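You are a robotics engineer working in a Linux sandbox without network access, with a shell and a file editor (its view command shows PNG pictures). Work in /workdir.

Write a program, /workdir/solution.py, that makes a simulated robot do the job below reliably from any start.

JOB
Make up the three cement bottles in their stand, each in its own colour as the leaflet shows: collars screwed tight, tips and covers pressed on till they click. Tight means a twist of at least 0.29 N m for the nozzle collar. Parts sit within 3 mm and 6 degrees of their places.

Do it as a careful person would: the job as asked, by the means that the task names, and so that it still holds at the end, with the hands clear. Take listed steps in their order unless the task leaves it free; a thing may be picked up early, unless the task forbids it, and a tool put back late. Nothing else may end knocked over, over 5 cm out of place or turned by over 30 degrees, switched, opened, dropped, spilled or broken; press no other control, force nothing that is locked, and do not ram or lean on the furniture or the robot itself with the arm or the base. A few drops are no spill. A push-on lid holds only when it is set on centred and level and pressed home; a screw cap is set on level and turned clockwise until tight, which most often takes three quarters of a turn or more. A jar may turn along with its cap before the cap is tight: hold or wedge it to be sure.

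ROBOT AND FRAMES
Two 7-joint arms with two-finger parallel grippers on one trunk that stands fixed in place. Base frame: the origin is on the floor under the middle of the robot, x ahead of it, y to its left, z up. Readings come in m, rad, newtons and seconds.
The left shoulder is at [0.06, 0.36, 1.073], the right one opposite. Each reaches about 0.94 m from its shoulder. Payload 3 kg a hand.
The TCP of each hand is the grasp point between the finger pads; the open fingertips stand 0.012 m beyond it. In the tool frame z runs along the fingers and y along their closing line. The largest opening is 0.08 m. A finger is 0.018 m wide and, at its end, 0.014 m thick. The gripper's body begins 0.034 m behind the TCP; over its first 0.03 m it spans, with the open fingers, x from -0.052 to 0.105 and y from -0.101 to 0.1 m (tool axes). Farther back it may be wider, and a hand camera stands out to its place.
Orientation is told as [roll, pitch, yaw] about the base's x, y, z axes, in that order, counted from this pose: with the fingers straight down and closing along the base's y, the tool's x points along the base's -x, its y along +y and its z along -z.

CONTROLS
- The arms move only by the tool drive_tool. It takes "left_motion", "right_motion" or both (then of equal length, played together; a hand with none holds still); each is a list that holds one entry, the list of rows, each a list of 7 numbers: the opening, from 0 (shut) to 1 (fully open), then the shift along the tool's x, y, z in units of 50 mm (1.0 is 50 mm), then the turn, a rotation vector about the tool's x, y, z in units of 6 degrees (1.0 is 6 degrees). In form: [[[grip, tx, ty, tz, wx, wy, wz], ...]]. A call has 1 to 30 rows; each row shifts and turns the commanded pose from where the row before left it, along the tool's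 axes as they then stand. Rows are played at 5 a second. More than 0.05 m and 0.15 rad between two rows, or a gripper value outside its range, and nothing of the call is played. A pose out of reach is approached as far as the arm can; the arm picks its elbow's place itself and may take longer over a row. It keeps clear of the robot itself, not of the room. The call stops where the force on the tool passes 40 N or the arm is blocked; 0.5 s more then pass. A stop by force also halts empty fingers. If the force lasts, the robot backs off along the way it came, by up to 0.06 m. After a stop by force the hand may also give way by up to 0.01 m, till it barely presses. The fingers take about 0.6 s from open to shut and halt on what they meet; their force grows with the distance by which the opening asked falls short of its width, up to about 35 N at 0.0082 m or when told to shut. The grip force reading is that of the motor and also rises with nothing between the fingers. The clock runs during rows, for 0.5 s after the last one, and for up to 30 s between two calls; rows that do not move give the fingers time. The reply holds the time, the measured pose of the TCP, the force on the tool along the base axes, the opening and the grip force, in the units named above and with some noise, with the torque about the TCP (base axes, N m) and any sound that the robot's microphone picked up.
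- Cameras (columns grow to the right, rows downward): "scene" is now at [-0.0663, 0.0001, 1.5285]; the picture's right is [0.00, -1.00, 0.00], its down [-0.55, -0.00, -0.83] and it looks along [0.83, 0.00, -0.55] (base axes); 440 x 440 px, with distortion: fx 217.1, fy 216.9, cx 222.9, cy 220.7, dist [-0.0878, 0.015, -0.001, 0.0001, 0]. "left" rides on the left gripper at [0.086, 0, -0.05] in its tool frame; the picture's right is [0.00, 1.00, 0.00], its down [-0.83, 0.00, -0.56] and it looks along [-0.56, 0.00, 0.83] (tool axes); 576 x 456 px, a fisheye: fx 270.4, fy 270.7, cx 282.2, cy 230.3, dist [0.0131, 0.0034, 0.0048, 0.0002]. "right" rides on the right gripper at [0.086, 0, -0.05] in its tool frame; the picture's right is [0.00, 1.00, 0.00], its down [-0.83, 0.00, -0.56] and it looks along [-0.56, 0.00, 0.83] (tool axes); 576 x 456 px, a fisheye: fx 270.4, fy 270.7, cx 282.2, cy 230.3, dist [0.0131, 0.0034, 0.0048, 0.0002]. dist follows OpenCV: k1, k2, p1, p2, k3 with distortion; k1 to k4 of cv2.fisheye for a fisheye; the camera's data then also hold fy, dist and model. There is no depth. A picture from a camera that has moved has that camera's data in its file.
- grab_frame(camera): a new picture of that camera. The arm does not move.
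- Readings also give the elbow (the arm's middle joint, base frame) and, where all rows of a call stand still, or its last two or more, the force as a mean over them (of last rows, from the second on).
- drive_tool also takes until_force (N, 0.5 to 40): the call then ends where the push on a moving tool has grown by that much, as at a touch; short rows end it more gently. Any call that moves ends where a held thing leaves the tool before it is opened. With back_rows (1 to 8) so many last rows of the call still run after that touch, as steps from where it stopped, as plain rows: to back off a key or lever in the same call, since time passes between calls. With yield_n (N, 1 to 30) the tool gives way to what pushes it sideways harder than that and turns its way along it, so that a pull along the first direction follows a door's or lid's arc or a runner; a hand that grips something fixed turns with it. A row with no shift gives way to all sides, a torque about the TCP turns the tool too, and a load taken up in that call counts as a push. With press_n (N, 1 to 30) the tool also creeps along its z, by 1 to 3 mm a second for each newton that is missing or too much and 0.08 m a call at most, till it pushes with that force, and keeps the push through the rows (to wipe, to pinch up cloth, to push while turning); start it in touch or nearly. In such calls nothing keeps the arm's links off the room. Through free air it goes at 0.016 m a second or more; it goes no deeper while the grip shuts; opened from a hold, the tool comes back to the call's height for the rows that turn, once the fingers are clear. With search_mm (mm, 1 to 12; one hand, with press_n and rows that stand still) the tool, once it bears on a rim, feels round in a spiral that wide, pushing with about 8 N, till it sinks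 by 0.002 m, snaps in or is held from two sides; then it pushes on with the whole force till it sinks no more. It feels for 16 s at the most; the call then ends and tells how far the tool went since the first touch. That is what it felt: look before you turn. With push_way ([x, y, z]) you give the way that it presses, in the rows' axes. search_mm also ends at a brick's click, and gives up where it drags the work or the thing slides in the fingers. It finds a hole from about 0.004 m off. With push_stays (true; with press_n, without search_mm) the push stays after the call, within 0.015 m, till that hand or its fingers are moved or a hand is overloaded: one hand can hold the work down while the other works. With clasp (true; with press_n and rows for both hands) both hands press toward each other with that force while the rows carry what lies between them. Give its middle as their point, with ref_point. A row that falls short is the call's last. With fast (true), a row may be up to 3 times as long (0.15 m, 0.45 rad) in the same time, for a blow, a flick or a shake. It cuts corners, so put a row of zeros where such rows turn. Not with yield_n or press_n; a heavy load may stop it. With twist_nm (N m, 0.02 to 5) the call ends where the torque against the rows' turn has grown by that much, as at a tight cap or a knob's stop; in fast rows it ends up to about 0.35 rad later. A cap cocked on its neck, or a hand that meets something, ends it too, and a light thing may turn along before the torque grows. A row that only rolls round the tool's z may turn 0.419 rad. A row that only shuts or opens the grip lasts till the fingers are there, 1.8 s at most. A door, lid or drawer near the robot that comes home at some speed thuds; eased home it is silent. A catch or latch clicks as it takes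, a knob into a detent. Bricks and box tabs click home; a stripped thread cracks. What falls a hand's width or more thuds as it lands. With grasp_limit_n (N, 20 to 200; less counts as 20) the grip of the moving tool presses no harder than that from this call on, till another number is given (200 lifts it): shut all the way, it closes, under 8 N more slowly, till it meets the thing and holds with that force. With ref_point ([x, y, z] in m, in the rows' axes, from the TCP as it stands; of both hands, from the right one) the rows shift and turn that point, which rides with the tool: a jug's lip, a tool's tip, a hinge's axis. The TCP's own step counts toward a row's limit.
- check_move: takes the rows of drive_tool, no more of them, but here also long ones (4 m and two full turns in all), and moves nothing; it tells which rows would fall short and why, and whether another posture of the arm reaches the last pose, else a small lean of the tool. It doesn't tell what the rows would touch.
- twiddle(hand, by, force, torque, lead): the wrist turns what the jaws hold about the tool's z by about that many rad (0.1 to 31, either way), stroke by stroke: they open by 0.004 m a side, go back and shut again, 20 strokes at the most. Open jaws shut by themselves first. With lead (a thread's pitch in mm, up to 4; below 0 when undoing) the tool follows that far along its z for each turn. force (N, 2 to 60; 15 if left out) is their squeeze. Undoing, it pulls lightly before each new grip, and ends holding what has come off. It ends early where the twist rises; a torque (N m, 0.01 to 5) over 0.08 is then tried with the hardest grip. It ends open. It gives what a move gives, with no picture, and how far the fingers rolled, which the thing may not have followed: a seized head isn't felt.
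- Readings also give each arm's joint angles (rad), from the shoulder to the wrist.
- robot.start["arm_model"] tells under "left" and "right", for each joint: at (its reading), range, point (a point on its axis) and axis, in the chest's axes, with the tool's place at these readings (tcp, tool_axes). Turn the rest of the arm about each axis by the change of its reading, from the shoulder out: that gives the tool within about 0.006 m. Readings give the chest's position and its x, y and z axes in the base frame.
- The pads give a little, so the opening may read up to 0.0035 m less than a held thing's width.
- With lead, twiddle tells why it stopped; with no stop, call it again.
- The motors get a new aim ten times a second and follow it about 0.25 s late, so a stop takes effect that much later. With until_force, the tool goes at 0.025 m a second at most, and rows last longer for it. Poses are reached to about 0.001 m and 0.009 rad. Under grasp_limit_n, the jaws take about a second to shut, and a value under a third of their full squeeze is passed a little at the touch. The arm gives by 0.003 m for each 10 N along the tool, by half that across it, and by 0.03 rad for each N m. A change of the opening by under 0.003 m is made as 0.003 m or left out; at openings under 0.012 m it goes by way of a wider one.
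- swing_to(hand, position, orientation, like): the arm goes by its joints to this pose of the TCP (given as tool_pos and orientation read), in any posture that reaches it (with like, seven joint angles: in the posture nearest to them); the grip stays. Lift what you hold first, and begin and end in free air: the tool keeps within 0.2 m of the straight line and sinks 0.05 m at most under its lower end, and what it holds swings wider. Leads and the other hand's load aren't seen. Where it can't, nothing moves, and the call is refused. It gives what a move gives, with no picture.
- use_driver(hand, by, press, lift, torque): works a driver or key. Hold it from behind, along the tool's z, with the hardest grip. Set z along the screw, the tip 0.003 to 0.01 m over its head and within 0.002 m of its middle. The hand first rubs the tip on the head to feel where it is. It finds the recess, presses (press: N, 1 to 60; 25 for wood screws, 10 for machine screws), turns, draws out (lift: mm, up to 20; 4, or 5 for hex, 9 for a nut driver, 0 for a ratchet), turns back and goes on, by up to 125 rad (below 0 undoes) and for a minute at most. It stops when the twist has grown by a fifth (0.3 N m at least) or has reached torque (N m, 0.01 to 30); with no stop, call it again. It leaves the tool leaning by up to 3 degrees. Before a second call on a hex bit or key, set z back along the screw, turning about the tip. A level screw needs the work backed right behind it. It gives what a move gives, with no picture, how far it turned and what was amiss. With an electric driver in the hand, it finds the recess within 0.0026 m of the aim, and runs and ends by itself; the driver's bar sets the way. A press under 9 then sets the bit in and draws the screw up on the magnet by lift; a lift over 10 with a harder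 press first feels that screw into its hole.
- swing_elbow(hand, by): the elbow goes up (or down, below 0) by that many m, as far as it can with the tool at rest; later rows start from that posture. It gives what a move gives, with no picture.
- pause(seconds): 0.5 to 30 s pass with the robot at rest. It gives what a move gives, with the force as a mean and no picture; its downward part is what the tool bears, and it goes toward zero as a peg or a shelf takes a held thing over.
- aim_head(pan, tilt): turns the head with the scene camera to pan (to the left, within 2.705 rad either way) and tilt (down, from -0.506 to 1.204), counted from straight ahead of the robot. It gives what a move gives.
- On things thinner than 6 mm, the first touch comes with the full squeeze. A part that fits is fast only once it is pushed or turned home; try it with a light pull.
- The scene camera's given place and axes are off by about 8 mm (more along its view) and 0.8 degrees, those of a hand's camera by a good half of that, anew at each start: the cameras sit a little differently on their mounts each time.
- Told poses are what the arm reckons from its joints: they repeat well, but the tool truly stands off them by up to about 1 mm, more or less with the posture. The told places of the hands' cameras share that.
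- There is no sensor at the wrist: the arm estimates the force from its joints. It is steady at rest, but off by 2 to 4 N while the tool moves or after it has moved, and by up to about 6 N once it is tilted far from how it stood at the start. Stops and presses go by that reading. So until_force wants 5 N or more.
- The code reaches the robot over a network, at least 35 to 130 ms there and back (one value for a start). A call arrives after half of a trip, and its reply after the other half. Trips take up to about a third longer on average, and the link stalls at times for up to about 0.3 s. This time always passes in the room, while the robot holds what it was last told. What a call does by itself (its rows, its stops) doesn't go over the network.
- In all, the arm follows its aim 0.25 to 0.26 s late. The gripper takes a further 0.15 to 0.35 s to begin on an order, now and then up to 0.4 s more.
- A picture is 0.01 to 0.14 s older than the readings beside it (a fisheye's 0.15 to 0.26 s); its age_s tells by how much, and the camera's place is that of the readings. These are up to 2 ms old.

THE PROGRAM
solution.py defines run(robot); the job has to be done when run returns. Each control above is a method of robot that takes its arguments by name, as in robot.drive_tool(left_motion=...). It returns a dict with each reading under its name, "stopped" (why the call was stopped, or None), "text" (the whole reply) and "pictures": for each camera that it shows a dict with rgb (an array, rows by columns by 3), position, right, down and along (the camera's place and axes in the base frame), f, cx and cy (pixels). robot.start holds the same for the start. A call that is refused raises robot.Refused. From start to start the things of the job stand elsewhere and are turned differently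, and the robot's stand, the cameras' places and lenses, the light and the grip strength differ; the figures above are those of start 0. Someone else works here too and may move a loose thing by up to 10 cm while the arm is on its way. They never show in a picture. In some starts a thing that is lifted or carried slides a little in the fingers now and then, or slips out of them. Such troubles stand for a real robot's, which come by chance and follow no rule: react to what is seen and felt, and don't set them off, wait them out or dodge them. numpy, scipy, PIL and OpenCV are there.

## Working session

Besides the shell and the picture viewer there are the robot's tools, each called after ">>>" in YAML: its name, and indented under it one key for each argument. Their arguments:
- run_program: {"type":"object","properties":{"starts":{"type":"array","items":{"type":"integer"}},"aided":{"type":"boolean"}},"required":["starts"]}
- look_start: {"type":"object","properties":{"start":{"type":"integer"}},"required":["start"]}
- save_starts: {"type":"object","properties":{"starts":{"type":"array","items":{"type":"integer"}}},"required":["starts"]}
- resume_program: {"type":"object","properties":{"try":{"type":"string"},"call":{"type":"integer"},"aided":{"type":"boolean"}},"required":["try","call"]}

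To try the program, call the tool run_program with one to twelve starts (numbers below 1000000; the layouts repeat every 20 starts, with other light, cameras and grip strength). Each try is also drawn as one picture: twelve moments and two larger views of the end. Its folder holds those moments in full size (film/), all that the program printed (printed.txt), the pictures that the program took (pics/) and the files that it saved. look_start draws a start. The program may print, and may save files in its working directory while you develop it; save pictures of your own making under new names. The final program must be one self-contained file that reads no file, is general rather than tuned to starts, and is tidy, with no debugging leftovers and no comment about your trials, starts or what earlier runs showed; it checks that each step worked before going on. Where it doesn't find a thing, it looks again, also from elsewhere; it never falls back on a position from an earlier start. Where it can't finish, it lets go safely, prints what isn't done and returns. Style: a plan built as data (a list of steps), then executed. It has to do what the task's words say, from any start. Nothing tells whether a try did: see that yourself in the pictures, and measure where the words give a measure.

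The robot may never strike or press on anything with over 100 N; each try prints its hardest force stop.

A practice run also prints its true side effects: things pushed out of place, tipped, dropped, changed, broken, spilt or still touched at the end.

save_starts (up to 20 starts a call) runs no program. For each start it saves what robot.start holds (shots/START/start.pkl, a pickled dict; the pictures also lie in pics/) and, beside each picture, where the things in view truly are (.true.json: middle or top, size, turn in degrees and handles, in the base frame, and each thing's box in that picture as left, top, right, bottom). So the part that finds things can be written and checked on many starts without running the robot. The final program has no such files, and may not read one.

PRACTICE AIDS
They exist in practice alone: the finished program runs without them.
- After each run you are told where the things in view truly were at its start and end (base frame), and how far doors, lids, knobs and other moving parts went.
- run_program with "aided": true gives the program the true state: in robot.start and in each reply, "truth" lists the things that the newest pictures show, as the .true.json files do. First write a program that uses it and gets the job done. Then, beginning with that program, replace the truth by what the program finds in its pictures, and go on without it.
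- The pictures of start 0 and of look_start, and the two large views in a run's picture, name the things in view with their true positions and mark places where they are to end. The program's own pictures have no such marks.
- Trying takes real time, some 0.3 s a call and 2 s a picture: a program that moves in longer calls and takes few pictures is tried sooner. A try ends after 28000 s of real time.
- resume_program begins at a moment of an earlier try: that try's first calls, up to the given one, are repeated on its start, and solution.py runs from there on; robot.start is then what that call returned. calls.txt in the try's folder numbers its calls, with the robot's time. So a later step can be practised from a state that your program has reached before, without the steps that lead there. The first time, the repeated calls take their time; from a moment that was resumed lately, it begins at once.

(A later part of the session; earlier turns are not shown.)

```bash
cd /workdir; ls; wc -l src/*; cat build.sh; ls runs | tail -20
```

```text
build.sh
dev
pics
runs
shots
solution.py
src
start0
   49 src/a_head.py
  296 src/b_vision.py
  189 src/c_arm.py
  119 src/d_things.py
  548 src/e_job.py
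 1201 total
#!/bin/bash
# build.sh final | build.sh dev ["stop words"] [run-folder "resume words"]
cd /workdir
cat src/a_head.py src/b_vision.py src/c_arm.py src/d_things.py src/e_job.py > solution.py
if [ "$1" = dev ]; then
  printf '\nSTOP_AT = "%s"\n' "$2" >> solution.py
  python3 - "$3" "$4" >> solution.py <<'P'
import sys, pickle, base64, glob
if sys.argv[1]:
    st=[s for s in pickle.load(open(glob.glob(f'/workdir/runs/{sys.argv[1]}*')[0]+'/states.pkl','rb')) if s[0].startswith(sys.argv[2])][0]
    print('RESUME =', repr(base64.b64encode(pickle.dumps(st)).decode())); print('resume at call', st[1], st[0], file=sys.stderr)
else: print('RESUME = None')
P
  python3 -c "import os;print('EXTRA =',repr(open(os.environ['EXTRA']).read() if os.environ.get('EXTRA') else ''))" >> solution.py
  cat dev/addon.py >> solution.py
fi
python3 -c "import ast;ast.parse(open('solution.py').read())" && wc -l solution.py
025_start0
025_start1
025_start2
025_start3
026_start0
027_start0
028_start0
028_start1
028_start2
028_start3
028_start4
028_start5
029_start0
029_start1
029_start2
029_start3
029_start4
029_start5
029_start6
029_start7
```

```bash
cd /workdir; cat src/a_head.py src/b_vision.py
```

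```text
"""Makes up three cement bottles: bottles into the stand, collars screwed tight, tips and covers clicked on."""
from collections import Counter, namedtuple
from itertools import product

import cv2
import numpy as np
from scipy.optimize import linear_sum_assignment
from scipy.spatial.transform import Rotation

MM = 0.001
UP = np.array([0.0, 0.0, 1.0])
FINGERS_DOWN = np.diag([-1.0, 1.0, -1.0])


class Trouble(Exception):
    """A step did not go as it should; the text tells what was seen or felt."""


def turn(vector):
    return Rotation.from_rotvec(vector).as_matrix()


def turn_of(matrix):
    return Rotation.from_matrix(matrix).as_rotvec()


def length(vectors):
    return np.linalg.norm(vectors, axis=-1)


def unit(vectors):
    return vectors / (length(vectors)[..., None] + 1e-12)


def bearing(vector):
    return np.arctan2(vector[1], vector[0])


def swing(start, end):
    """The rotation vector that takes one direction to another the shortest way."""
    normal = np.cross(start, end)
    return unit(normal) * np.arctan2(length(normal), start @ end)


def axes_along(axis):
    """Axes whose z is the given one and whose y is level."""
    return turn(UP * bearing(axis)) @ turn([0, length(swing(UP, axis)), 0])


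# ---------------------------------------------------------------- shapes

COLOURS = {'blue': (-0.92, 0.46), 'green': (-0.97, -0.47), 'yellow': (0.16, -1.25)}  # log(R/G), log(B/G)


def along(corners, spacing):
    """Points spread over a chain of straight lines, and the lines' directions there."""
    points, ways = [], []
    for a, b in zip(corners[:-1], corners[1:]):
        count = max(1, int(length(b - a) / spacing))
        points.append(a + (b - a) * ((np.arange(count) + 0.5) / count)[:, None])
        ways.append(np.tile(unit(b - a), (count, 1)))
    return np.vstack(points), np.vstack(ways)


def circle(radius, height, spacing):
    """Points round a level circle, and the outward directions there."""
    count = int(2 * np.pi * radius / spacing) + 1
    angle = np.arange(count) * 2 * np.pi / count
    outward = np.c_[np.cos(angle), np.sin(angle), np.zeros(count)]
    return outward * radius + height * UP, outward


def across(points, ways, outward, eye):
    """Directions that cross an edge squarely as the eye sees it, pointing outward."""
    normals = unit(np.cross(ways, points - eye))
    return normals * np.where(np.sum(normals * outward, 1) < 0, -1.0, 1.0)[:, None]


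class Lathe:
    """A round part: (height, radius) pairs from its foot up, its coloured heights and its hidden depth, in mm."""

    def __init__(self, profile, band=None, sunk=-1):
        self.heights, self.radii = np.array(profile, float).T * MM
        self.sunk = sunk * MM
        self.height, self.radius = self.heights[-1], self.radii.max()
        self.band = None if band is None else np.array(band) * MM
        self.spacing = self.radius / 10
        levels = np.union1d(self.heights, [] if band is None else self.band)
        angle = np.arange(20) * np.pi / 10
        round_trip = np.c_[np.cos(angle), np.sin(angle), np.zeros(20)]
        self.rings = np.array([round_trip * self.radius_at(height) + height * UP for height in levels])
        self.painted = [band is None or self.band[0] <= height < self.band[1] for height in levels[:-1]]
        self.surface = np.vstack([circle(self.radius_at(height), height, 6 * MM)[0]
                                  for height in np.linspace(0, self.height, int(self.height / (6 * MM)) + 2)])

    def radius_at(self, height):
        return np.interp(height, self.heights, self.radii)

    def holds(self, points):
        height = points[..., 2]
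        within = np.hypot(points[..., 0], points[..., 1]) < self.radius_at(height)
        return within & (height > 0) & (height < self.height)

    def outline(self, eye):
        """Edge points as seen from the eye, the directions across them, and which bound the colour."""
        far = length(eye[:2])
        pieces = []
        for height, radius in zip(self.heights, self.radii):
            points, outward = circle(radius, height, self.spacing)
            pieces.append((points, np.cross(UP, outward), outward))
        for h0, h1, r0, r1 in zip(self.heights[:-1], self.heights[1:], self.radii[:-1], self.radii[1:]):
            cosine = (r0 + (r1 - r0) / (h1 - h0) * (eye[2] - h0)) / far
            for angle in bearing(eye) + np.array([-1, 1]) * np.arccos(cosine) if abs(cosine) < 1 else ():
                outward = np.array([np.cos(angle), np.sin(angle), 0.0])
                points, ways = along([outward * r0 + h0 * UP, outward * r1 + h1 * UP], self.spacing)
                pieces.append((points, ways, np.tile(outward, (len(points), 1))))
        points, ways, outward = (np.vstack(column) for column in zip(*pieces))
        normals = across(points, ways, outward, eye)
        depths = np.linspace(-1, 1, 161)[:, None] ** 3 * np.hypot(self.height, 2 * self.radius)
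        sights = depths * unit(points - eye)[:, None]
        hit = [self.holds((points + side * normals * 0.15 * MM)[:, None] + sights).any(1) for side in (1, -1)]
        keep = (hit[0] != hit[1]) & (points[:, 2] > self.sunk)
        points, normals = points[keep], np.where(hit[0][:, None], -normals, normals)[keep]
        if self.band is None:
            return points, normals, np.ones(len(points), bool)
        coloured = (points[:, 2] > self.band[0]) & (points[:, 2] < self.band[1])
        for height, side in zip(self.band, (-UP, UP)):
            ring, outward = circle(self.radius, height, self.spacing)
            front = np.sum(unit(eye - ring) * outward, 1) > 0.2
            points = np.vstack([points, ring[front]])
            normals = np.vstack([normals, across(ring, np.cross(UP, outward), side, eye)[front]])
            coloured = np.r_[coloured, np.ones(front.sum(), bool)]
        return points, normals, coloured


class StandShape:
    """The stand, with its origin in the middle of its top, x to the back and y along the pockets."""
    HALF = np.array([34.0, 112.0]) * MM
    HEIGHT, POCKET, PITCH, DEPTH = 28 * MM, 21.75 * MM, 75 * MM, 22 * MM

    def __init__(self, empty_pockets):
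        self.empty_pockets = empty_pockets
        corners = np.c_[self.HALF * [(1, 1), (1, -1), (-1, -1), (-1, 1), (1, 1)], np.zeros(5)]
        self.edge, self.ways = along(corners, 4 * MM)
        self.rings, self.painted = np.array([self.edge - 4 * MM * UP, self.edge]), [True]

    def outline(self, eye):
        pieces = [(self.edge, self.ways, np.cross(UP, self.ways))]
        for place in self.empty_pockets:
            rim, outward = circle(self.POCKET, 0.0, 2 * MM)
            pieces.append((rim + [0, place * self.PITCH, 0], np.cross(UP, outward), -outward))
        points, ways, outward = (np.vstack(column) for column in zip(*pieces))
        return points, across(points, ways, outward, eye), np.zeros(len(points), bool)


class PadShape:
    """The black pad of one open finger as its own hand's camera sees it, in the tool frame."""
    CHAINS = ([(6, -1.0, 11.7), (6, 9.0, 11.8)], [(9, 9.15, 8.0), (9, 9.2, -4.5)], [(8, 8.4, -5.2), (-8, 8.4, -5.2)],
              [(-9, 7.5, -5.25), (-9, 0.5, -5.2)], [(-9, 0.1, -4.5), (-9, 0.1, 0.0)],
              [(-9, -0.2, 7.0), (-6, -0.2, 11.0), (-3, -0.2, 12.0)])

    def __init__(self, side):
        self.scale = np.array([1, side, 1]) * MM

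    def outline(self, eye):
        chains = [along((np.array(chain) + [0, 40, 0]) * self.scale, 0.7 * MM) for chain in self.CHAINS]
        points, ways = (np.vstack(column) for column in zip(*chains))
        return points, across(points, ways, points - [0, 44, 3] * self.scale, eye), np.ones(len(points), bool)


# ---------------------------------------------------------------- seeing

# shown: share of a part's coloured area that shows its colour; overlap: the same, less what shows outside it.
Match = namedtuple('Match', 'shown overlap middle')


class View:
    """One picture of a hand's fisheye camera, and where it was taken from."""

    def __init__(self, picture, origin, axes):
        self.origin, self.axes = origin, axes
        self.focus = np.array([picture['f'], picture['fy']])
        self.centre = np.array([picture['cx'], picture['cy']])
        self.dist = np.array(picture['dist'])
        self.rgb = cv2.GaussianBlur(picture['rgb'].astype(np.float32), (0, 0), 0.6)
        logs = np.log(self.rgb + 6)
        chroma = logs[..., [0, 2]] - logs[..., 1:2]
        usable = chroma[::3, ::3][((self.rgb.min(2) > 40) & (self.rgb.max(2) < 245))[::3, ::3]]
        white = np.array([0.02, -0.07])
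        for spread in (0.22, 0.15, 0.12):
            white = np.median(usable[length(usable - white) < spread], 0)
        self.paint = {}
        for name, tint in COLOURS.items():
            share = (chroma - white) @ tint / np.dot(tint, tint)
            stray = np.abs((chroma - white) @ [tint[1], -tint[0]]) / np.dot(tint, tint)
            self.paint[name] = (np.clip(4 * share - 1.7, 0, 1) * np.clip(3 - 6 * stray / share.clip(0.1), 0, 1)).astype(np.float32)
        self.paint['black'] = -logs.mean(2)
        self.paint['grey'] = np.clip(2 - length(chroma - white) / 0.1, 0, 1).astype(np.float32) * (self.rgb.max(2) > 25)

    def stretch(self, angle):
        return 1 + sum(k * angle ** (2 * n + 2) for n, k in enumerate(self.dist))

    def project(self, points):
        local = (points - self.origin) @ self.axes
        aside = np.hypot(local[..., 0], local[..., 1]) + 1e-12
        angle = np.arctan2(aside, local[..., 2])
        return self.centre + self.focus * local[..., :2] * (angle * self.stretch(angle) / aside)[..., None]

    def ray(self, pixel):
        offset = (pixel - self.centre) / self.focus
        angle = bent = length(offset) + 1e-12
        for _ in range(5):
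            angle = bent / self.stretch(angle)
        return self.axes @ np.r_[np.sin(angle) * offset / bent, np.cos(angle)]

    def patches(self, colour):
        """The middles of the patches of a colour."""
        mask = cv2.morphologyEx((self.paint[colour] > 0.5).astype(np.uint8), cv2.MORPH_CLOSE, np.ones((3, 3)))
        _, _, stats, middles = cv2.connectedComponentsWithStats(mask)
        return middles[1:][stats[1:, cv2.CC_STAT_AREA] >= 30]

    def match(self, shape, colour, place, axes):
        """How a part in that pose would agree with the colour seen there."""
        rings = place + shape.rings @ axes.T
        pixels = self.project(rings)
        low = np.maximum(pixels.min((0, 1)).astype(int) - 5, 0)
        high = np.maximum(pixels.max((0, 1)).astype(int) + 6, 0)
        seen = self.paint[colour][low[1]:high[1], low[0]:high[0]]
        mask = np.zeros(seen.shape, np.uint8)
        for k in np.argsort(-length((rings[1:] + rings[:-1]).mean(1) / 2 - self.origin)) if seen.size else ():
            hull = cv2.convexHull(((pixels[k:k + 2] - low) * 16).reshape(-1, 2).astype(np.int32))
            cv2.fillConvexPoly(mask, hull, int(shape.painted[k]), shift=4)
        if not mask.any():
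            return Match(0.0, 0.0, pixels.mean((0, 1)))
        seen = cv2.dilate(seen, cv2.getStructuringElement(cv2.MORPH_CROSS, (3, 3)))
        common = np.minimum(seen, mask).sum()
        return Match(common / mask.sum(), common / np.maximum(seen, mask).sum(), low + np.argwhere(mask).mean(0)[::-1])

    def frames(self, point):
        """Whether a point lies near by and well inside the picture."""
        return length(point - self.origin) < 0.3 and (np.abs(self.project(point) - self.centre) < (210, 190)).all()

    @staticmethod
    def sample(image, pixels):
        return cv2.remap(image, pixels.astype(np.float32), None, cv2.INTER_LINEAR, borderMode=cv2.BORDER_REPLICATE)

    def lines(self, points, normals):
        """Pixels of edge points, the directions across them in the picture, and metres per pixel that way."""
        pixels = self.project(points)
        step = (self.project(points + normals * 0.1 * MM) - pixels) / (0.1 * MM)
        return pixels, unit(step), 1 / length(step)

    def rough_offsets(self, points, normals, coloured, colour, reach):
        """How far each edge point is off along its normal when the outline slides as a whole, in m."""
        pixels, ways, scale = self.lines(points, normals)
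        limit = int(np.clip(reach / np.median(scale), 2, 40))
        shifts = np.mgrid[-limit:limit + 1, -limit:limit + 1].reshape(2, -1).T
        spots, step = pixels[:, None] + shifts, 1.5 * ways[:, None]
        change = self.sample(self.rgb, spots - step) - self.sample(self.rgb, spots + step)
        score = np.minimum(length(change) / 80, 0.5)
        if coloured.any():
            paint = self.paint[colour]
            score[coloured] = (self.sample(paint, spots - step) - self.sample(paint, spots + step))[coloured]
        best = shifts[np.argmax(score.mean(0) - 0.03 * np.sum(shifts ** 2, 1) / limit ** 2)]
        return ways @ best * scale, scale, np.ones(len(points))

    def edge_offsets(self, points, normals, coloured, colour, reach):
        """How far the nearest fitting edge lies from each point along its normal, in m, and how clear it is."""
        pixels, ways, scale = self.lines(points, normals)
        steps = np.arange(-reach - 1.5, reach + 1.6, 0.5)
        spots = pixels[:, None] + steps[:, None] * ways[:, None]
        sideways = (ways @ [[0, 1], [-1, 0]])[:, None]
        tones = sum(self.sample(self.rgb, spots + side * sideways) for side in (-1, 0, 1)) / 3
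        slope = length(tones[:, 2:] - tones[:, :-2])[:, 1:-1]
        score = slope[:, 1:-1] * (slope[:, 1:-1] >= np.maximum(slope[:, 2:], slope[:, :-2]))
        if coloured.any():
            paint = self.sample(self.paint[colour], spots)
            score[coloured] *= np.clip(2 * (paint[:, :-6] - paint[:, 6:]), 0, 1)[coloured]
        best = np.argmax(np.sqrt(score) * (1 - 0.6 * (steps[3:-3] / reach) ** 2), axis=1)
        rows = np.arange(len(points))
        before, peak, after = (slope[rows, best + k] for k in range(3))
        fine = np.clip((before - after) / (4 * np.minimum(before - 2 * peak + after, -1e-6)), -0.25, 0.25)
        shown = (np.abs(pixels - self.centre) < np.array(self.rgb.shape[1::-1]) / 2 - 8).all(1)
        return (steps[3:-3][best] + fine) * scale, scale, np.clip(score[rows, best] / 6 - 0.4, 0, 1) * shown


def fit(views, shapes, colour, place, axes, doubt, frame=np.eye(3), reach=10 * MM):
    """Move shapes, as one body, till their outlines lie on the edges in the views.

    doubt tells how far the given pose may be off: three shifts and three turns along the frame's axes.
    Returns the place, the axes and the share of the outline that lies on edges.
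    """
    state, stiffness = np.zeros(7), np.diag(1 / np.r_[doubt, 0.4] ** 2)
    for search, tolerance in ((None, 1e3), (None, 1e3), (4, 2), (3, 1.2), (2, 0.8), (2, 0.6), (2, 0.6)):
        now, lean = place + frame @ state[:3], turn(frame @ state[3:6]) @ axes
        rows, misses, weights = [], [], []
        for view, shape in product(views, shapes):
            points, normals, coloured = shape.outline((view.origin - now) @ lean)
            levers, normals = points @ lean.T, normals @ lean.T
            if search is None:
                offsets, scale, clear = view.rough_offsets(now + levers, normals, coloured, colour, reach)
            else:
                offsets, scale, clear = view.edge_offsets(now + levers, normals, coloured, colour, search)
            slopes = np.c_[normals @ frame, np.cross(levers, normals) @ frame] / scale[:, None]
            rows.append(np.c_[slopes, np.ones(len(points))] * (np.arange(7) < (7 if search else 3)))
            misses.append(offsets / scale - state[6])
            weights.append(clear)
        rows, misses, weights = np.vstack(rows), np.concatenate(misses), np.concatenate(weights)
        step = np.zeros(7)
        for _ in range(4):
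            trust = weights / (1 + ((misses - rows @ step) / tolerance) ** 2) ** 2
            step = np.linalg.solve(rows.T * trust @ rows + stiffness, rows.T * trust @ misses - stiffness @ state)
        state += step
        reach = 2 * MM
    matched = np.mean((np.abs(misses - rows @ step) < 0.8) & (weights > 0.3))
    return place + frame @ state[:3], turn(frame @ state[3:6]) @ axes, matched



def meet(views, pixels):
    """The point nearest to the rays through one pixel of each view, and how far it lies from them."""
    rays = [view.ray(pixel) for view, pixel in zip(views, pixels)]
    flats = [np.eye(3) - np.outer(ray, ray) for ray in rays]
    point = np.linalg.solve(sum(flats) + 1e-9 * np.eye(3), sum(flat @ view.origin for flat, view in zip(flats, views)))
    return point, max(length(flat @ (point - view.origin)) for flat, view in zip(flats, views))


def spots(views, colour):
    """The places ahead of the cameras where all the views show a patch of the colour."""
    meetings = (meet(views, pixels) for pixels in product(*(view.patches(colour) for view in views)))
    return [point for point, miss in meetings if miss < 4 * MM and 0.03 < (point - views[0].origin) @ views[0].axes[:, 2] < 0.5]


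def lay_on(views, shape, colour, spot, axes):
    """Centre a shape with these axes on the patch of colour at a spot; returns how well they overlap, and its place."""
    place = spot - axes @ shape.rings.mean((0, 1))
    place = place + spot - meet(views, [view.match(shape, colour, place, axes).middle for view in views])[0]
    return np.mean([view.match(shape, colour, place, axes).overlap for view in views]), place


def painted(views, colour, points):
    """The share of the points that show the colour."""
    return np.mean([view.sample(view.paint[colour], view.project(points)[None]) for view in views])
```

```bash
cd /workdir; cat src/c_arm.py src/d_things.py
```

```text
# ---------------------------------------------------------------- hands

def tool_axes(yaw, tilt=0.0):
    """Fingers down, turned by yaw; a tilt above zero lowers the camera."""
    return turn(UP * yaw) @ turn([0, -tilt, 0]) @ FINGERS_DOWN


class Link:
    """The robot, and its latest readings."""

    def __init__(self, robot):
        self.robot, self.reply = robot, robot.start

    def call(self, control, **arguments):
        try:
            self.reply = getattr(self.robot, control)(**arguments)
        except self.robot.Refused as refusal:
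            raise Trouble(f'{control} was refused: {refusal}') from None
        return self.reply


class Hand:
    SHIFT_UNIT, TURN_UNIT, OPEN = 50 * MM, np.radians(6), 80 * MM
    PAD = np.array([0, 0, 4 * MM])
    TWIST_LIMIT = np.radians(142)
    BODY = (((-22, -101, -110), (22, 101, -34)), ((-52, -16, -80), (-20, 16, -45)), ((72, -15, -82), (112, 15, -43)))
    FINGER = (((-9, 0, -6), (9, 14, 12)), ((-11, 8, -34), (11, 27, -6)))

    def __init__(self, link, side):
        self.link, self.side = link, side
        self.sign = 1 if side == 'left' else -1
        self.shoulder = np.array([0.06, 0.36 * self.sign, 1.073])
        self.lens = np.array([0.086, 0.0, -0.0504])
        self.lens_axes = turn([0, -np.arctan2(0.5617, 0.8273), 0]) @ turn(UP * np.pi / 2)
        self.opening = self.OPEN
        self.load = self.load_foot = self.load_axes = None
        self.aim, self.aim_axes = self.place, self.axes

    def reading(self, name):
        return np.array(self.link.reply[f'{self.side}_{name}'])

    @property
    def place(self):
        return self.reading('tool_pos')

    @property
    def axes(self):
        return Rotation.from_euler('xyz', self.reading('orientation')).as_matrix() @ FINGERS_DOWN

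    @property
    def is_level(self):
        return self.axes[2, 2] > -0.3

    def spare_reach(self, place, axes):
        wrist = (place - self.shoulder) @ axes - [0, 0, 0.207]
        return 0.718 - np.hypot(wrist[2], length(wrist[:2]) - 0.088)

    def within_reach(self, place, axes):
        while self.spare_reach(place, axes) < 3 * MM:
            place = place + 2 * MM * unit(self.shoulder - place)
        return place

    def middle_yaw(self, place):
        """The yaw at which the wrist's last joint is in the middle of its range."""
        return bearing(place - self.shoulder) - 0.8 * self.sign

    def posture(self, place, axes):
        """A pose as seven numbers that can be blended: place, lean and a yaw within the wrist's range."""
        lean = swing(-UP, axes[:, 2])
        twist = bearing(-turn(-lean) @ axes[:, 0]) - self.middle_yaw(place)
        return np.r_[place, lean, self.middle_yaw(place) + (twist + np.pi) % (2 * np.pi) - np.pi]

    def twist(self, place, axes):
        return self.posture(place, axes)[6] - self.middle_yaw(place)

    def path(self, start, start_axes, end, end_axes, step):
        first, last = self.posture(start, start_axes), self.posture(end, end_axes)
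        change = last - first
        count = int(max(length(change[:3]) / step, (length(change[3:6]) + abs(change[6])) / 0.13)) + 1
        return [(pose[:3], turn(pose[3:6]) @ tool_axes(pose[6])) for pose in np.linspace(first, last, count + 1)[1:]]

    def boxes(self, opening, loaded=True):
        """Lowest and highest corners of the boxes that the hand and its load fill, in the tool frame."""
        finger = np.array(self.FINGER) * MM + [0, opening / 2, 0]
        boxes = [np.array(self.BODY) * MM, finger, np.sort(finger * [1, -1, 1], axis=1)]
        if loaded and self.load:
            points = self.load_foot + self.load.shape.surface @ self.load_axes.T
            boxes.append([[points.min(0), points.max(0)]])
        return np.concatenate(boxes)

    def drive(self, rows, **how):
        """Play rows of shifts and turns; returns whether they all ran."""
        rows = [[self.opening / self.OPEN, *map(float, row)] for row in rows]
        stopped = self.link.call('drive_tool', **{f'{self.side}_motion': [rows]}, **how)['stopped']
        if stopped or 'press_n' in how:
            self.aim, self.aim_axes = self.place, self.axes
        if self.load and (self.reading('width') < self.load.shape.radius or 'left the tool' in (stopped or '')):
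            part, self.load = self.load, None
            part.lose(self.place)
            raise Trouble(f'the {part} is not between the fingers')
        if stopped and 'until_force' not in how:
            raise Trouble(f'the {self.side} hand was stopped: {stopped}')
        return not stopped

    def follow(self, poses, **how):
        for start in range(0, len(poses), 30):
            rows = []
            for place, axes in poses[start:start + 30]:
                shift = np.round((place - self.aim) @ self.aim_axes, 4)
                spin = np.round(turn_of(self.aim_axes.T @ axes) / self.TURN_UNIT, 2)
                rows.append(np.r_[shift / self.SHIFT_UNIT, spin])
                self.aim = self.aim + self.aim_axes @ shift
                self.aim_axes = self.aim_axes @ turn(spin * self.TURN_UNIT)
            if not self.drive(rows, **how):
                return False
        return True

    def go(self, place, axes=None, step=35 * MM, **how):
        return self.follow(self.path(self.aim, self.aim_axes, place, self.aim_axes if axes is None else axes, step), **how)

    def settle(self, place, axes):
        """Go to a pose in free air and take out what error is left."""
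        self.go(place, axes, 8 * MM)
        for _ in range(4):
            miss, spin = place - self.place, turn_of(axes @ self.axes.T)
            if length(miss * [1, 1, 0.5]) < 0.3 * MM and length(spin) < 0.01:
                break
            if length(miss) > 8 * MM or length(spin) > 0.1:
                self.aim, self.aim_axes = self.place, self.axes
                raise Trouble(f'the {self.side} hand fell short of its aim')
            self.follow([(self.aim + 0.8 * miss, turn(0.8 * spin) @ self.aim_axes)])
        self.aim, self.aim_axes = self.place, self.axes

    def roll(self, angle, step=0.4, **how):
        """Turn about the fingers' axis; above zero is clockwise as seen from the wrist."""
        count = int(np.ceil(abs(angle) / step))
        spin = round(angle / count / self.TURN_UNIT, 2)
        self.aim_axes = self.aim_axes @ turn(UP * spin * count * self.TURN_UNIT)
        self.drive([[0, 0, 0, 0, 0, spin]] * count, **how)

    def swing_to(self, place, axes, like):
        angles = Rotation.from_matrix(axes @ FINGERS_DOWN).as_euler('xyz')
        stopped = self.link.call('swing_to', hand=self.side, position=place.tolist(), orientation=angles.tolist(),
                                 like=like)['stopped']
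        self.aim, self.aim_axes = self.place, self.axes
        if stopped:
            raise Trouble(f'the {self.side} arm was stopped: {stopped}')

    def jaws(self, opening):
        if opening != self.opening:
            self.opening = opening
            self.drive([np.zeros(6)])

    def take(self, part):
        """Shut the fingers on a part, which they centre between them."""
        self.load_foot, self.load_axes = (part.foot - self.place) @ self.axes, self.axes.T @ part.axes
        self.load_axes = turn(swing(self.load_axes[:, 2], unit(self.load_axes[:, 2] * [1, 0, 1]))) @ self.load_axes
        self.load_foot[1] = 0.0
        self.load = part
        part.lose(part.foot)
        self.jaws(0.0)

    def look(self):
        self.link.call('pause', seconds=0.5)
        picture = self.link.robot.grab_frame(camera=self.side)['pictures'][self.side]
        return View(picture, self.place + self.axes @ self.lens, self.axes @ self.lens_axes)

    def calibrate(self):
        """Find how the camera sits on its mount from where it shows the open finger pads."""
        self.jaws(self.OPEN)
        place, axes, matched = fit([self.look()], [PadShape(-1), PadShape(1)], 'black', self.place, self.axes,
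                                   [4 * MM] * 3 + [0.005] * 3, reach=12 * MM)
        if matched < 0.8:
            raise Trouble(f'the {self.side} camera does not show the finger pads clearly')
        self.lens = (self.place + self.axes @ self.lens - place) @ axes
        self.lens_axes = axes.T @ self.axes @ self.lens_axes


def gap(boxes, place, axes, points):
    """The distance from boxes that ride on the tool to the nearest of the points."""
    local = ((points - place) @ axes)[:, None]
    return length(np.maximum(0, np.maximum(boxes[:, 0] - local, local - boxes[:, 1]))).min()


def lowest(boxes, place, axes):
    """The height of the lowest corner of boxes that ride on the tool."""
    return place[2] + (boxes * axes[2]).min(1).sum(1).min()


# ---------------------------------------------------------------- things

# grip: height of the pads on the part; tilt: the hand's preferred lean;
# mouth, seat: height of the part's foot on its base where it first meets it and where it comes to rest.
Kind = namedtuple('Kind', 'name shape grip tilt slack mouth seat')
BOTTLE_PROFILE = [(0, 18.5), (2.5, 21), (52, 21), (56.7, 19.9), (60.8, 17.4), (63.5, 12), (64.5, 9), (74, 9), (76, 8.3)]
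COLLAR_PROFILE = [(0, 12.7), (0.4, 13), (11.5, 13), (13, 12.4), (15.5, 5.7), (23.7, 5.5), (23.8, 2.7), (29.5, 2.4)]
SEATED_BOTTLE = Lathe(BOTTLE_PROFILE, band=(30, 48), sunk=25)
BOTTLE = Kind('bottle', Lathe(BOTTLE_PROFILE, band=(30, 48)), 43 * MM, 0.0, 0.15, 22 * MM, 0.0)
COLLAR = Kind('collar', Lathe(COLLAR_PROFILE), 10.5 * MM, 0.25, 0.01, 76 * MM, 74 * MM)
TIP = Kind('tip', Lathe([(0, 5.8), (11, 5.8), (11.1, 3.7), (32.8, 1.0)]), 11.5 * MM, 0.4, 0.02, 30 * MM, 24 * MM)
COVER = Kind('cover', Lathe([(0, 6.3), (24, 6.35), (26, 6.0), (28, 2.7)]), 12.5 * MM, 0.4, 0.02, 33 * MM, 11 * MM)
COLLAR_HOME = 66 * MM
LOOSE, ON_BASE, RUN_DOWN, TIGHT = range(4)


class Stand:
    """The stand: the middle of its top, its axes, and which pocket each colour's label marks."""

    def __init__(self, top, yaw):
        self.top, self.axes = top, turn(UP * yaw)
        self.pockets, self.empty = {}, {-1, 0, 1}

    @classmethod
    def find(cls, views):
        """The stand, if a grey patch in the views has its outline and its three labels."""
        shape = StandShape(())
        for spot in spots(views, 'grey'):
            yaws = np.radians(np.arange(-60, 61, 3))
            guesses = [(*lay_on(views, shape, 'grey', spot, turn(UP * yaw)), yaw) for yaw in yaws]
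            share, top, yaw = max(guesses, key=lambda guess: guess[0])
            stand = cls(top, yaw)
            if share > 0.5 and stand.measure(views, 0.7) and stand.read_labels(views):
                return stand
        return None

    def read_labels(self, views):
        label = np.mgrid[-34:-34:1j, -32:32:33j, -24:-4:9j].reshape(3, -1).T * MM
        for colour in COLOURS:
            shares = [painted(views, colour, self.top + (label + [0, index * StandShape.PITCH, 0]) @ self.axes.T)
                      for index in (-1, 0, 1)]
            if max(shares) > 0.02:
                self.pockets[colour] = int(np.argmax(shares)) - 1
        return len(set(self.pockets.values())) == 3

    def measure(self, views, needed=0.45):
        """Correct the pose by the views; returns whether they show the stand there."""
        top, axes, matched = fit(views, [StandShape(self.empty)], None, self.top, self.axes,
                                 [5 * MM] * 3 + [1e-5, 1e-5, 0.05])
        if matched > needed:
            self.top, self.axes = top, axes
        return matched > needed

    def depth_of(self, points):
        """How deep each point lies inside the stand, pockets not counted; below zero outside it."""
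        local = (points - self.top) @ self.axes
        return np.minimum((StandShape.HALF - np.abs(local[..., :2])).min(-1), -local[..., 2])

    def surface(self):
        grid = np.mgrid[-1:1:9j, -1:1:27j].reshape(2, -1).T * StandShape.HALF
        return self.top + np.vstack([np.c_[grid, np.full(len(grid), z)] for z in (0, -14 * MM)]) @ self.axes.T


class Pocket:
    def __init__(self, stand, colour):
        self.stand, self.colour, self.index = stand, colour, stand.pockets[colour]

    def __str__(self):
        return f'{self.colour} pocket'

    def at(self, height):
        return self.stand.top + self.stand.axes @ [0, self.index * StandShape.PITCH, height - StandShape.DEPTH]

    def measure(self, views):
        return self.stand.measure(views)


class Part:
    """A bottle, collar, tip or cover, the base that it goes on, and its pose where that is known."""
    POSES = [np.eye(3)] + [axes_along(np.array([np.cos(a), np.sin(a), 0])) for a in np.arange(18) * np.pi / 9]

    def __init__(self, kind, colour, base):
        self.kind, self.colour, self.base = kind, colour, base
        self.foot, self.axes, self.lost_near = None, np.eye(3), None
        self.state = LOOSE

    def __str__(self):
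        return f'{self.colour} {self.kind.name}'

    @property
    def shape(self):
        return SEATED_BOTTLE if self.kind is BOTTLE and self.state != LOOSE else self.kind.shape

    @property
    def lean(self):
        return length(swing(UP, self.axes[:, 2]))

    def at(self, height):
        return self.foot + self.axes[:, 2] * height

    def surface(self):
        return self.foot + self.shape.surface @ self.axes.T

    def lose(self, near):
        self.foot, self.lost_near, self.state = None, near, LOOSE

    def shown(self, views, foot, axes):
        return np.mean([view.match(self.shape, self.colour, foot, axes).shown for view in views])

    def measure(self, views, reach=10 * MM, needed=0.35):
        """Correct the pose by the views; returns whether they show the part there."""
        foot, axes, matched = fit(views, [self.shape], self.colour, self.foot, self.axes, [5 * MM] * 3 + [0.1] * 3,
                                  reach=reach)
        seen = matched > needed and self.shown(views, foot, axes) > 0.55
        if seen:
            self.foot, self.axes = foot, axes
        return seen
```

```bash
cd /workdir; head -330 src/e_job.py
```

```text
# ---------------------------------------------------------------- the bench: looking and getting about

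Stance = namedtuple('Stance', 'cost place axes')


class Bench:
    """What is known of the bench, and the ways to look at it and to move over it."""

    def __init__(self, robot):
        self.link = Link(robot)
        self.left, self.right = self.hands = Hand(self.link, 'left'), Hand(self.link, 'right')
        self.stand, self.parts = None, {}

    @property
    def board(self):
        return self.stand.top[2] - StandShape.HEIGHT

    def obstacles(self, near, *without):
        things = [self.stand] + [part for part in self.parts.values() if part.foot is not None and part not in without]
        points = np.vstack([thing.surface() for thing in things])
        return np.vstack([points[length((points - near)[:, :2]) < 0.2], near - 10 * UP])

    def room(self, hand, place, axes):
        """The free distance round the hand and its load in that pose."""
        boxes = hand.boxes(hand.reading('width'))
        return min(gap(boxes, place, axes, self.obstacles(place)), lowest(boxes, place, axes) - self.board)

    def travel(self, hand, place, axes):
        """Up, across and down, just high enough for the hand and its load to pass over everything."""
        start, start_axes = hand.aim, hand.aim_axes
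        needed = min(12 * MM, self.room(hand, start, start_axes), self.room(hand, place, axes)) - 1 * MM
        for height in max(start[2], place[2]) + np.arange(20) * 10 * MM:
            ends = [np.r_[end[:2], height] for end in (start, place)]
            if all(self.room(hand, *pose) > needed for pose in hand.path(ends[0], start_axes, ends[1], axes, 15 * MM)):
                break
        if height - start[2] > 5 * MM:
            hand.go(ends[0], start_axes, 20 * MM)
        if height - place[2] > 5 * MM:
            hand.go(ends[1], axes)
        hand.go(place, axes, 25 * MM)

    def park(self, hand):
        place = np.array([0.52, 0.36 * hand.sign, self.board + 0.24])
        if hand.is_level:
            hand.go(hand.aim + hand.aim_axes[:, 2] * (0.58 - hand.aim[0]))
            hand.go(np.r_[hand.aim[:2], place[2] + 0.03])
            hand.swing_to(place + 0.03 * UP, FINGERS_DOWN, [0.0, 0.3, 0.0, 1.9, 0.0, 1.0, 0.0])
        elif length(hand.place - place) > 0.05:
            self.travel(hand, place, FINGERS_DOWN)

    def make_way_for(self, hand):
        for other in self.hands:
            if other is not hand or other.is_level:
                self.park(other)

    def look_both_sides(self, hand, place, axes, back=45 * MM, aside=25 * MM):
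        """Two views of what lies at the fingers in that pose, from a little way back."""
        views = []
        for side in sorted((-aside, aside), key=lambda side: length(place + axes[:, 1] * side - hand.place)):
            post = hand.within_reach(place + axes @ [0, side, -back], axes)
            while self.room(hand, post, axes) < 8 * MM:
                post = post + 5 * MM * UP
            self.travel(hand, post, axes)
            views.append(hand.look())
        return views

    def find_stand(self):
        for x, hand, y in product((0.6, 0.68, 0.5), self.hands, (0.14, 0.34)):
            views = []
            for side in (0.05, -0.05):
                hand.go(np.array([x, (y + side) * hand.sign, 1.0]), FINGERS_DOWN)
                views.append(hand.look())
            stand = Stand.find(views)
            if stand:
                return stand
            hand.go(np.array([0.52, 0.36 * hand.sign, 1.0]), FINGERS_DOWN)
        raise Trouble('the stand is not to be seen')

    def search(self, views, parts):
        """Give lost parts the poses that best explain the patches of their colours."""
        for colour in COLOURS:
            wanted = [part for part in parts if part.colour == colour]
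            places = [spot for spot in spots(views, colour) if -10 * MM < spot[2] - self.board < 0.14] if wanted else []
            guesses = [[self.guess(views, part, spot) for spot in places] for part in wanted]
            shares = np.reshape([guess[0] for row in guesses for guess in row], (len(wanted), len(places)))
            for row, column in zip(*linear_sum_assignment(np.maximum(shares, 0.5), maximize=True)):
                share, foot, axes = guesses[row][column]
                if share > 0.56 and self.could_rest(wanted[row], foot, axes):
                    wanted[row].foot, wanted[row].axes = foot, axes

    def guess(self, views, part, spot):
        """The likeliest pose of a part at a spot, standing or lying: its share of overlap, its foot and its axes."""
        guesses = [(0.0, spot, np.eye(3))]
        for axes in Part.POSES[:None if spot[2] - self.board < 50 * MM else 1]:
            share, foot = lay_on(views, part.shape, part.colour, spot, axes)
            if share > 0.5 and self.could_rest(part, foot, axes):
                guesses.append((share + 0.03 * axes[2, 2], foot, axes))
        return max(guesses, key=lambda guess: guess[0])

    def could_rest(self, part, foot, axes):
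        """Whether the pose is one on the bench or over the stand, and not taken by another part."""
        middle = foot + axes[:, 2] * part.shape.height / 2
        for other in self.parts.values():
            if other.foot is not None and other is not part.base:
                if length(other.at(other.shape.height / 2) - middle) < 12 * MM:
                    return False
        points = foot + part.shape.surface @ axes.T
        if part.kind is BOTTLE and axes[2, 2] > 0.9 and length(foot - part.base.at(0)) < 15 * MM:
            return True
        depths, height = self.stand.depth_of(points), points[:, 2].min() - self.board
        over_stand = self.stand.depth_of(np.r_[middle[:2], self.board]) > -10 * MM
        return depths.max() < 4 * MM and -14 * MM < height < (0.13 if over_stand else 14 * MM)

    def survey(self, parts):
        """Look over the bench from one place after another till all these parts are found."""
        row = [self.stand.top + [0, y, 0] for y in (-0.3, 0.3, -0.1, 0.1)]
        targets = [part.lost_near for part in parts if part.lost_near is not None] + row
        for (nearer, yaw), target in product(((0.12, 0.0), (0.04, 0.9), (0.04, -0.9), (0.2, 0.0)), targets):
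            lost = [part for part in parts if part.foot is None]
            if not lost:
                return
            hand = min((hand for hand in self.hands if not hand.load), key=lambda hand: length(hand.shoulder - target))
            self.make_way_for(hand)
            hand.jaws(hand.OPEN)
            place = np.r_[target[0] - nearer, target[1], self.board + 0.17]
            self.search(self.look_both_sides(hand, place, tool_axes(yaw, 0.1), 0.0, 40 * MM), lost)
        lost = [str(part) for part in parts if part.foot is None]
        if lost:
            raise Trouble('not to be seen: ' + ', '.join(lost))

    def notice_changes(self, views):
        """Follow loose parts that the views show to be no longer where they were."""
        for part in self.parts.values():
            if part.state == LOOSE and part.foot is not None and all(view.frames(part.foot) for view in views):
                if part.shown(views, part.foot, part.axes) < 0.2:
                    before, part.foot = part.foot, None
                    self.search(views, [part])
                    if part.foot is None:
                        part.foot = before


# ---------------------------------------------------------------- handling parts

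class Handler(Bench):
    """Picking parts up and putting them down."""
    TILTS = (0, 0.12, 0.25, 0.4, 0.6, 0.8, 1.0, 1.3, 1.57, 1.85, 2.1, -0.2, -0.4, -1.3, -1.57, -1.85, -2.1)
    GIVE = 0.6 * MM

    @staticmethod
    def opening_for(part, slack):
        return round(2 * (part.shape.radius + slack), 3)

    def stance(self, hand, part, grip, goal, picking):
        """The best pose of a hand that has the part at the goal; grip and goal are each a foot and an axis."""
        foot, axis = goal
        frame = np.eye(3) if axis[2] > 0.995 else axes_along(axis)
        floor = (foot + part.shape.surface @ frame.T)[:, 2].min() if picking or axis[2] < 0.5 else self.board
        upright = turn(swing(FINGERS_DOWN @ grip[1], UP)) @ FINGERS_DOWN
        boxes = hand.boxes(self.opening_for(part, (10 if picking else 4) * MM), loaded=False)
        others, own = self.obstacles(foot, part), foot + part.shape.surface @ frame.T
        stances = []
        for yaw in np.arange(24) * np.pi / 12:
            axes = frame @ turn(UP * yaw) @ upright
            place = foot - axes @ grip[0]
            rise = max(0.0, floor + 1.5 * MM - lowest(boxes, place, axes))
            if axes[2, 2] > -0.5 or rise > ((3 if axis[2] > 0.5 else 7) if picking else 2) * MM:
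                continue
            place = place + rise * UP
            spare, twist = hand.spare_reach(place, axes), hand.twist(place, axes)
            if spare > 0 and abs(twist) < hand.TWIST_LIMIT and (not picking or gap(boxes, place, axes, own) > 1.5 * MM):
                room = min(gap(boxes, place + lift, axes, others) for lift in (0, 15 * MM * UP, -20 * MM * axes[:, 2]))
                cost = (0.1 * abs(twist - 0.8 * hand.sign) + 0.03 * length(turn_of(axes @ hand.axes.T))
                        + max(0.0, 1.5 - room / (10 * MM)) + max(0.0, 0.5 - spare / (40 * MM)))
                stances += [Stance(cost, place, axes)] * int(room > 2.5 * MM)
        return min(stances, key=lambda stance: stance.cost, default=None)

    def choose_grasp(self, part, goals):
        """The hand and its stance at the part, for the first of the goals that one grip can serve."""
        for goal in goals:
            options = []
            for hand, tilt in product(self.hands, self.TILTS):
                axis = tool_axes(0, tilt).T @ UP
                grip = hand.PAD - axis * part.kind.grip, axis
                start = part.at(part.kind.grip) - UP * part.kind.grip, UP
                pick = self.stance(hand, part, grip, start if part.lean < 0.1 else (part.foot, part.axes[:, 2]), True)
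                put = pick and self.stance(hand, part, grip, goal, False)
                if put:
                    options.append((pick.cost + put.cost + 2 * abs(tilt - part.kind.tilt), hand, pick))
            if options:
                return (*min(options, key=lambda option: option[0])[1:], goal)
        raise Trouble(f'no hand can get at the {part}')

    def resting_goals(self, part):
        """Poses for a part at the clearest place in front of the stand: upright, and lying ready to be stood up."""
        places = [self.stand.top + self.stand.axes @ [-0.11, y, -StandShape.HEIGHT] for y in np.arange(-4, 6) * 0.03]
        place = max(places, key=lambda place: min(0.08, length(self.obstacles(place, part) - place).min())
                    - 0.05 * length(place - self.stand.top))
        back = self.stand.axes[:, 0]
        return [(place, UP), (place + back * part.shape.height / 2 + UP * part.shape.radius, -back)]

    def pick(self, part, goals):
        """Find the part, take it and lift it; returns the hand and the goal that its grip serves."""
        for _ in range(4):
            if part.foot is None:
                self.survey([part])
            hand, stance, goal = self.choose_grasp(part, goals)
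            self.make_way_for(hand)
            hand.jaws(self.opening_for(part, 10 * MM))
            expected = part.at(part.kind.grip)
            views = self.look_both_sides(hand, stance.place, stance.axes)
            if not part.measure(views, needed=0.5):
                part.lose(expected)
                self.search(views, [part])
                continue
            self.notice_changes(views)
            chosen, stance, goal = self.choose_grasp(part, goals)
            if chosen is hand and length(part.at(part.kind.grip) - expected) < 15 * MM:
                self.grasp(hand, part, stance)
                return hand, goal
        raise Trouble(f'the {part} is not where it was seen')

    def grasp(self, hand, part, stance):
        self.travel(hand, stance.place - 45 * MM * stance.axes[:, 2], stance.axes)
        hand.settle(stance.place - 35 * MM * stance.axes[:, 2], stance.axes)
        if part.shown([hand.look()], part.foot, part.axes) < 0.35:
            raise Trouble(f'the {part} is not under the open fingers')
        if not hand.go(stance.place + 1 * MM * UP, stance.axes, 5 * MM, until_force=8):
            raise Trouble(f'the hand met something on its way to the {part}')
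        hand.settle(stance.place, stance.axes)
        hand.take(part)
        hand.go(hand.aim + 30 * MM * UP, step=6 * MM)
        self.check_load(hand, hand.look())

    def check_load(self, hand, view):
        """See how the part sits in the fingers; returns whether it has shifted."""
        part = hand.load
        known, known_axes = hand.place + hand.axes @ hand.load_foot, hand.axes @ hand.load_axes
        foot, axes, matched = fit([view], [part.shape], part.colour, known, known_axes,
                                  [3 * MM, 1 * MM, 3 * MM, 0.1, part.kind.slack, 0.1], hand.axes)
        shifted = length(foot - known) > 1.2 * MM or length(axes[:, 2] - known_axes[:, 2]) > 0.05
        if shifted:
            hand.load_foot, hand.load_axes = (foot - hand.place) @ hand.axes, hand.axes.T @ axes
        return shifted

    def load_stance(self, hand, goal):
        stance = self.stance(hand, hand.load, (hand.load_foot, hand.load_axes[:, 2]), goal, False)
        if not stance:
            part = hand.load
            if goal[0][2] > self.board + part.shape.radius + 1 * MM:
                self.set_aside(hand)
            raise Trouble(f'the {part} cannot be put down as it is held')
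        return stance

    def release(self, hand):
        """Take the push off the part, open the fingers and draw back; returns the part."""
        part = hand.load
        hand.go(np.r_[hand.aim[:2], hand.place[2] - 0.5 * MM], step=3 * MM)
        part.foot, part.axes = hand.place + hand.axes @ hand.load_foot, hand.axes @ hand.load_axes
        hand.load = None
        hand.jaws(self.opening_for(part, 4 * MM))
        hand.go(hand.aim + 40 * MM * UP, step=8 * MM)
        return part

    def set_down(self, hand, goal):
        stance = self.load_stance(hand, goal)
        self.travel(hand, stance.place + 20 * MM * UP, stance.axes)
        hand.go(stance.place - 3 * MM * UP, step=3 * MM, until_force=6)
        self.release(hand)

    def set_aside(self, hand):
        grip = hand.load_foot, hand.load_axes[:, 2]
        goals = [goal for goal in self.resting_goals(hand.load) if self.stance(hand, hand.load, grip, goal, False)]
        if not goals:
            raise Trouble(f'there is no place to put the {hand.load} down')
        self.set_down(hand, goals[0])

    def fetch(self, part):
        """The hand that holds the part ready for its base; an awkward part is set down and taken anew."""
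        for _ in range(3):
            holders = [hand for hand in self.hands if hand.load is part]
            if holders:
                return holders[0]
            goals = [(part.base.at(part.kind.seat), UP)] + self.resting_goals(part)
            hand, goal = self.pick(part, goals)
            if goal is goals[0]:
                return hand
            self.set_down(hand, goal)
        raise Trouble(f'the {part} cannot be brought upright')

    def bring(self, part):
        """Fetch a part and hold it centred just over its base; returns the hand and its stance at the mouth."""
        hand = self.fetch(part)
        stance = self.load_stance(hand, (part.base.at(part.kind.mouth), UP))
        views = self.look_both_sides(hand, stance.place, stance.axes, 30 * MM)
        if not part.base.measure(views):
            raise Trouble(f'the {part.base} is not where it was')
        self.check_load(hand, views[-1])
        for _ in range(3):
            stance = self.load_stance(hand, (part.base.at(part.kind.mouth), UP))
            self.travel(hand, stance.place + 14 * MM * UP, stance.axes)
            hand.settle(stance.place + 3 * MM * UP, stance.axes)
            if not self.check_load(hand, hand.look()):
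                return hand, stance
            hand.go(hand.aim + 11 * MM * UP)
        raise Trouble(f'the {part} keeps shifting in the fingers')

    def probes(self, hand, stance, spread):
        """Hold the load over the mouth of its base, then over one spot after another round it."""
        yield stance.place
        for angle in np.radians([180, 0, 120, 300, 60, 240]):
            place = stance.place + turn(UP * angle)[:, 0] * spread
            hand.go(np.r_[hand.aim[:2], place[2] + 3 * MM], step=3 * MM)
            hand.settle(place + 3 * MM * UP, stance.axes)
            yield place
        raise Trouble(f'the {hand.load} finds no way on to the {hand.load.base}')

    def let_go_on_base(self, hand, stance, tolerance):
        """Release a part and see that it sits on its base."""
        part = self.release(hand)
        part.state = ON_BASE
        seat = part.base.at(part.kind.seat)
        if not part.measure(self.look_both_sides(hand, stance.place, stance.axes, 35 * MM), 5 * MM):
            part.lose(seat)
            raise Trouble(f'the {part} is not to be seen on the {part.base}')
        if length(part.foot - seat) > tolerance or part.lean > 0.1:
            part.state = LOOSE
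            raise Trouble(f'the {part} sits {length(part.foot - seat) / MM:.1f} mm and {np.degrees(part.lean):.0f} degrees off')


# ---------------------------------------------------------------- the job's steps
```

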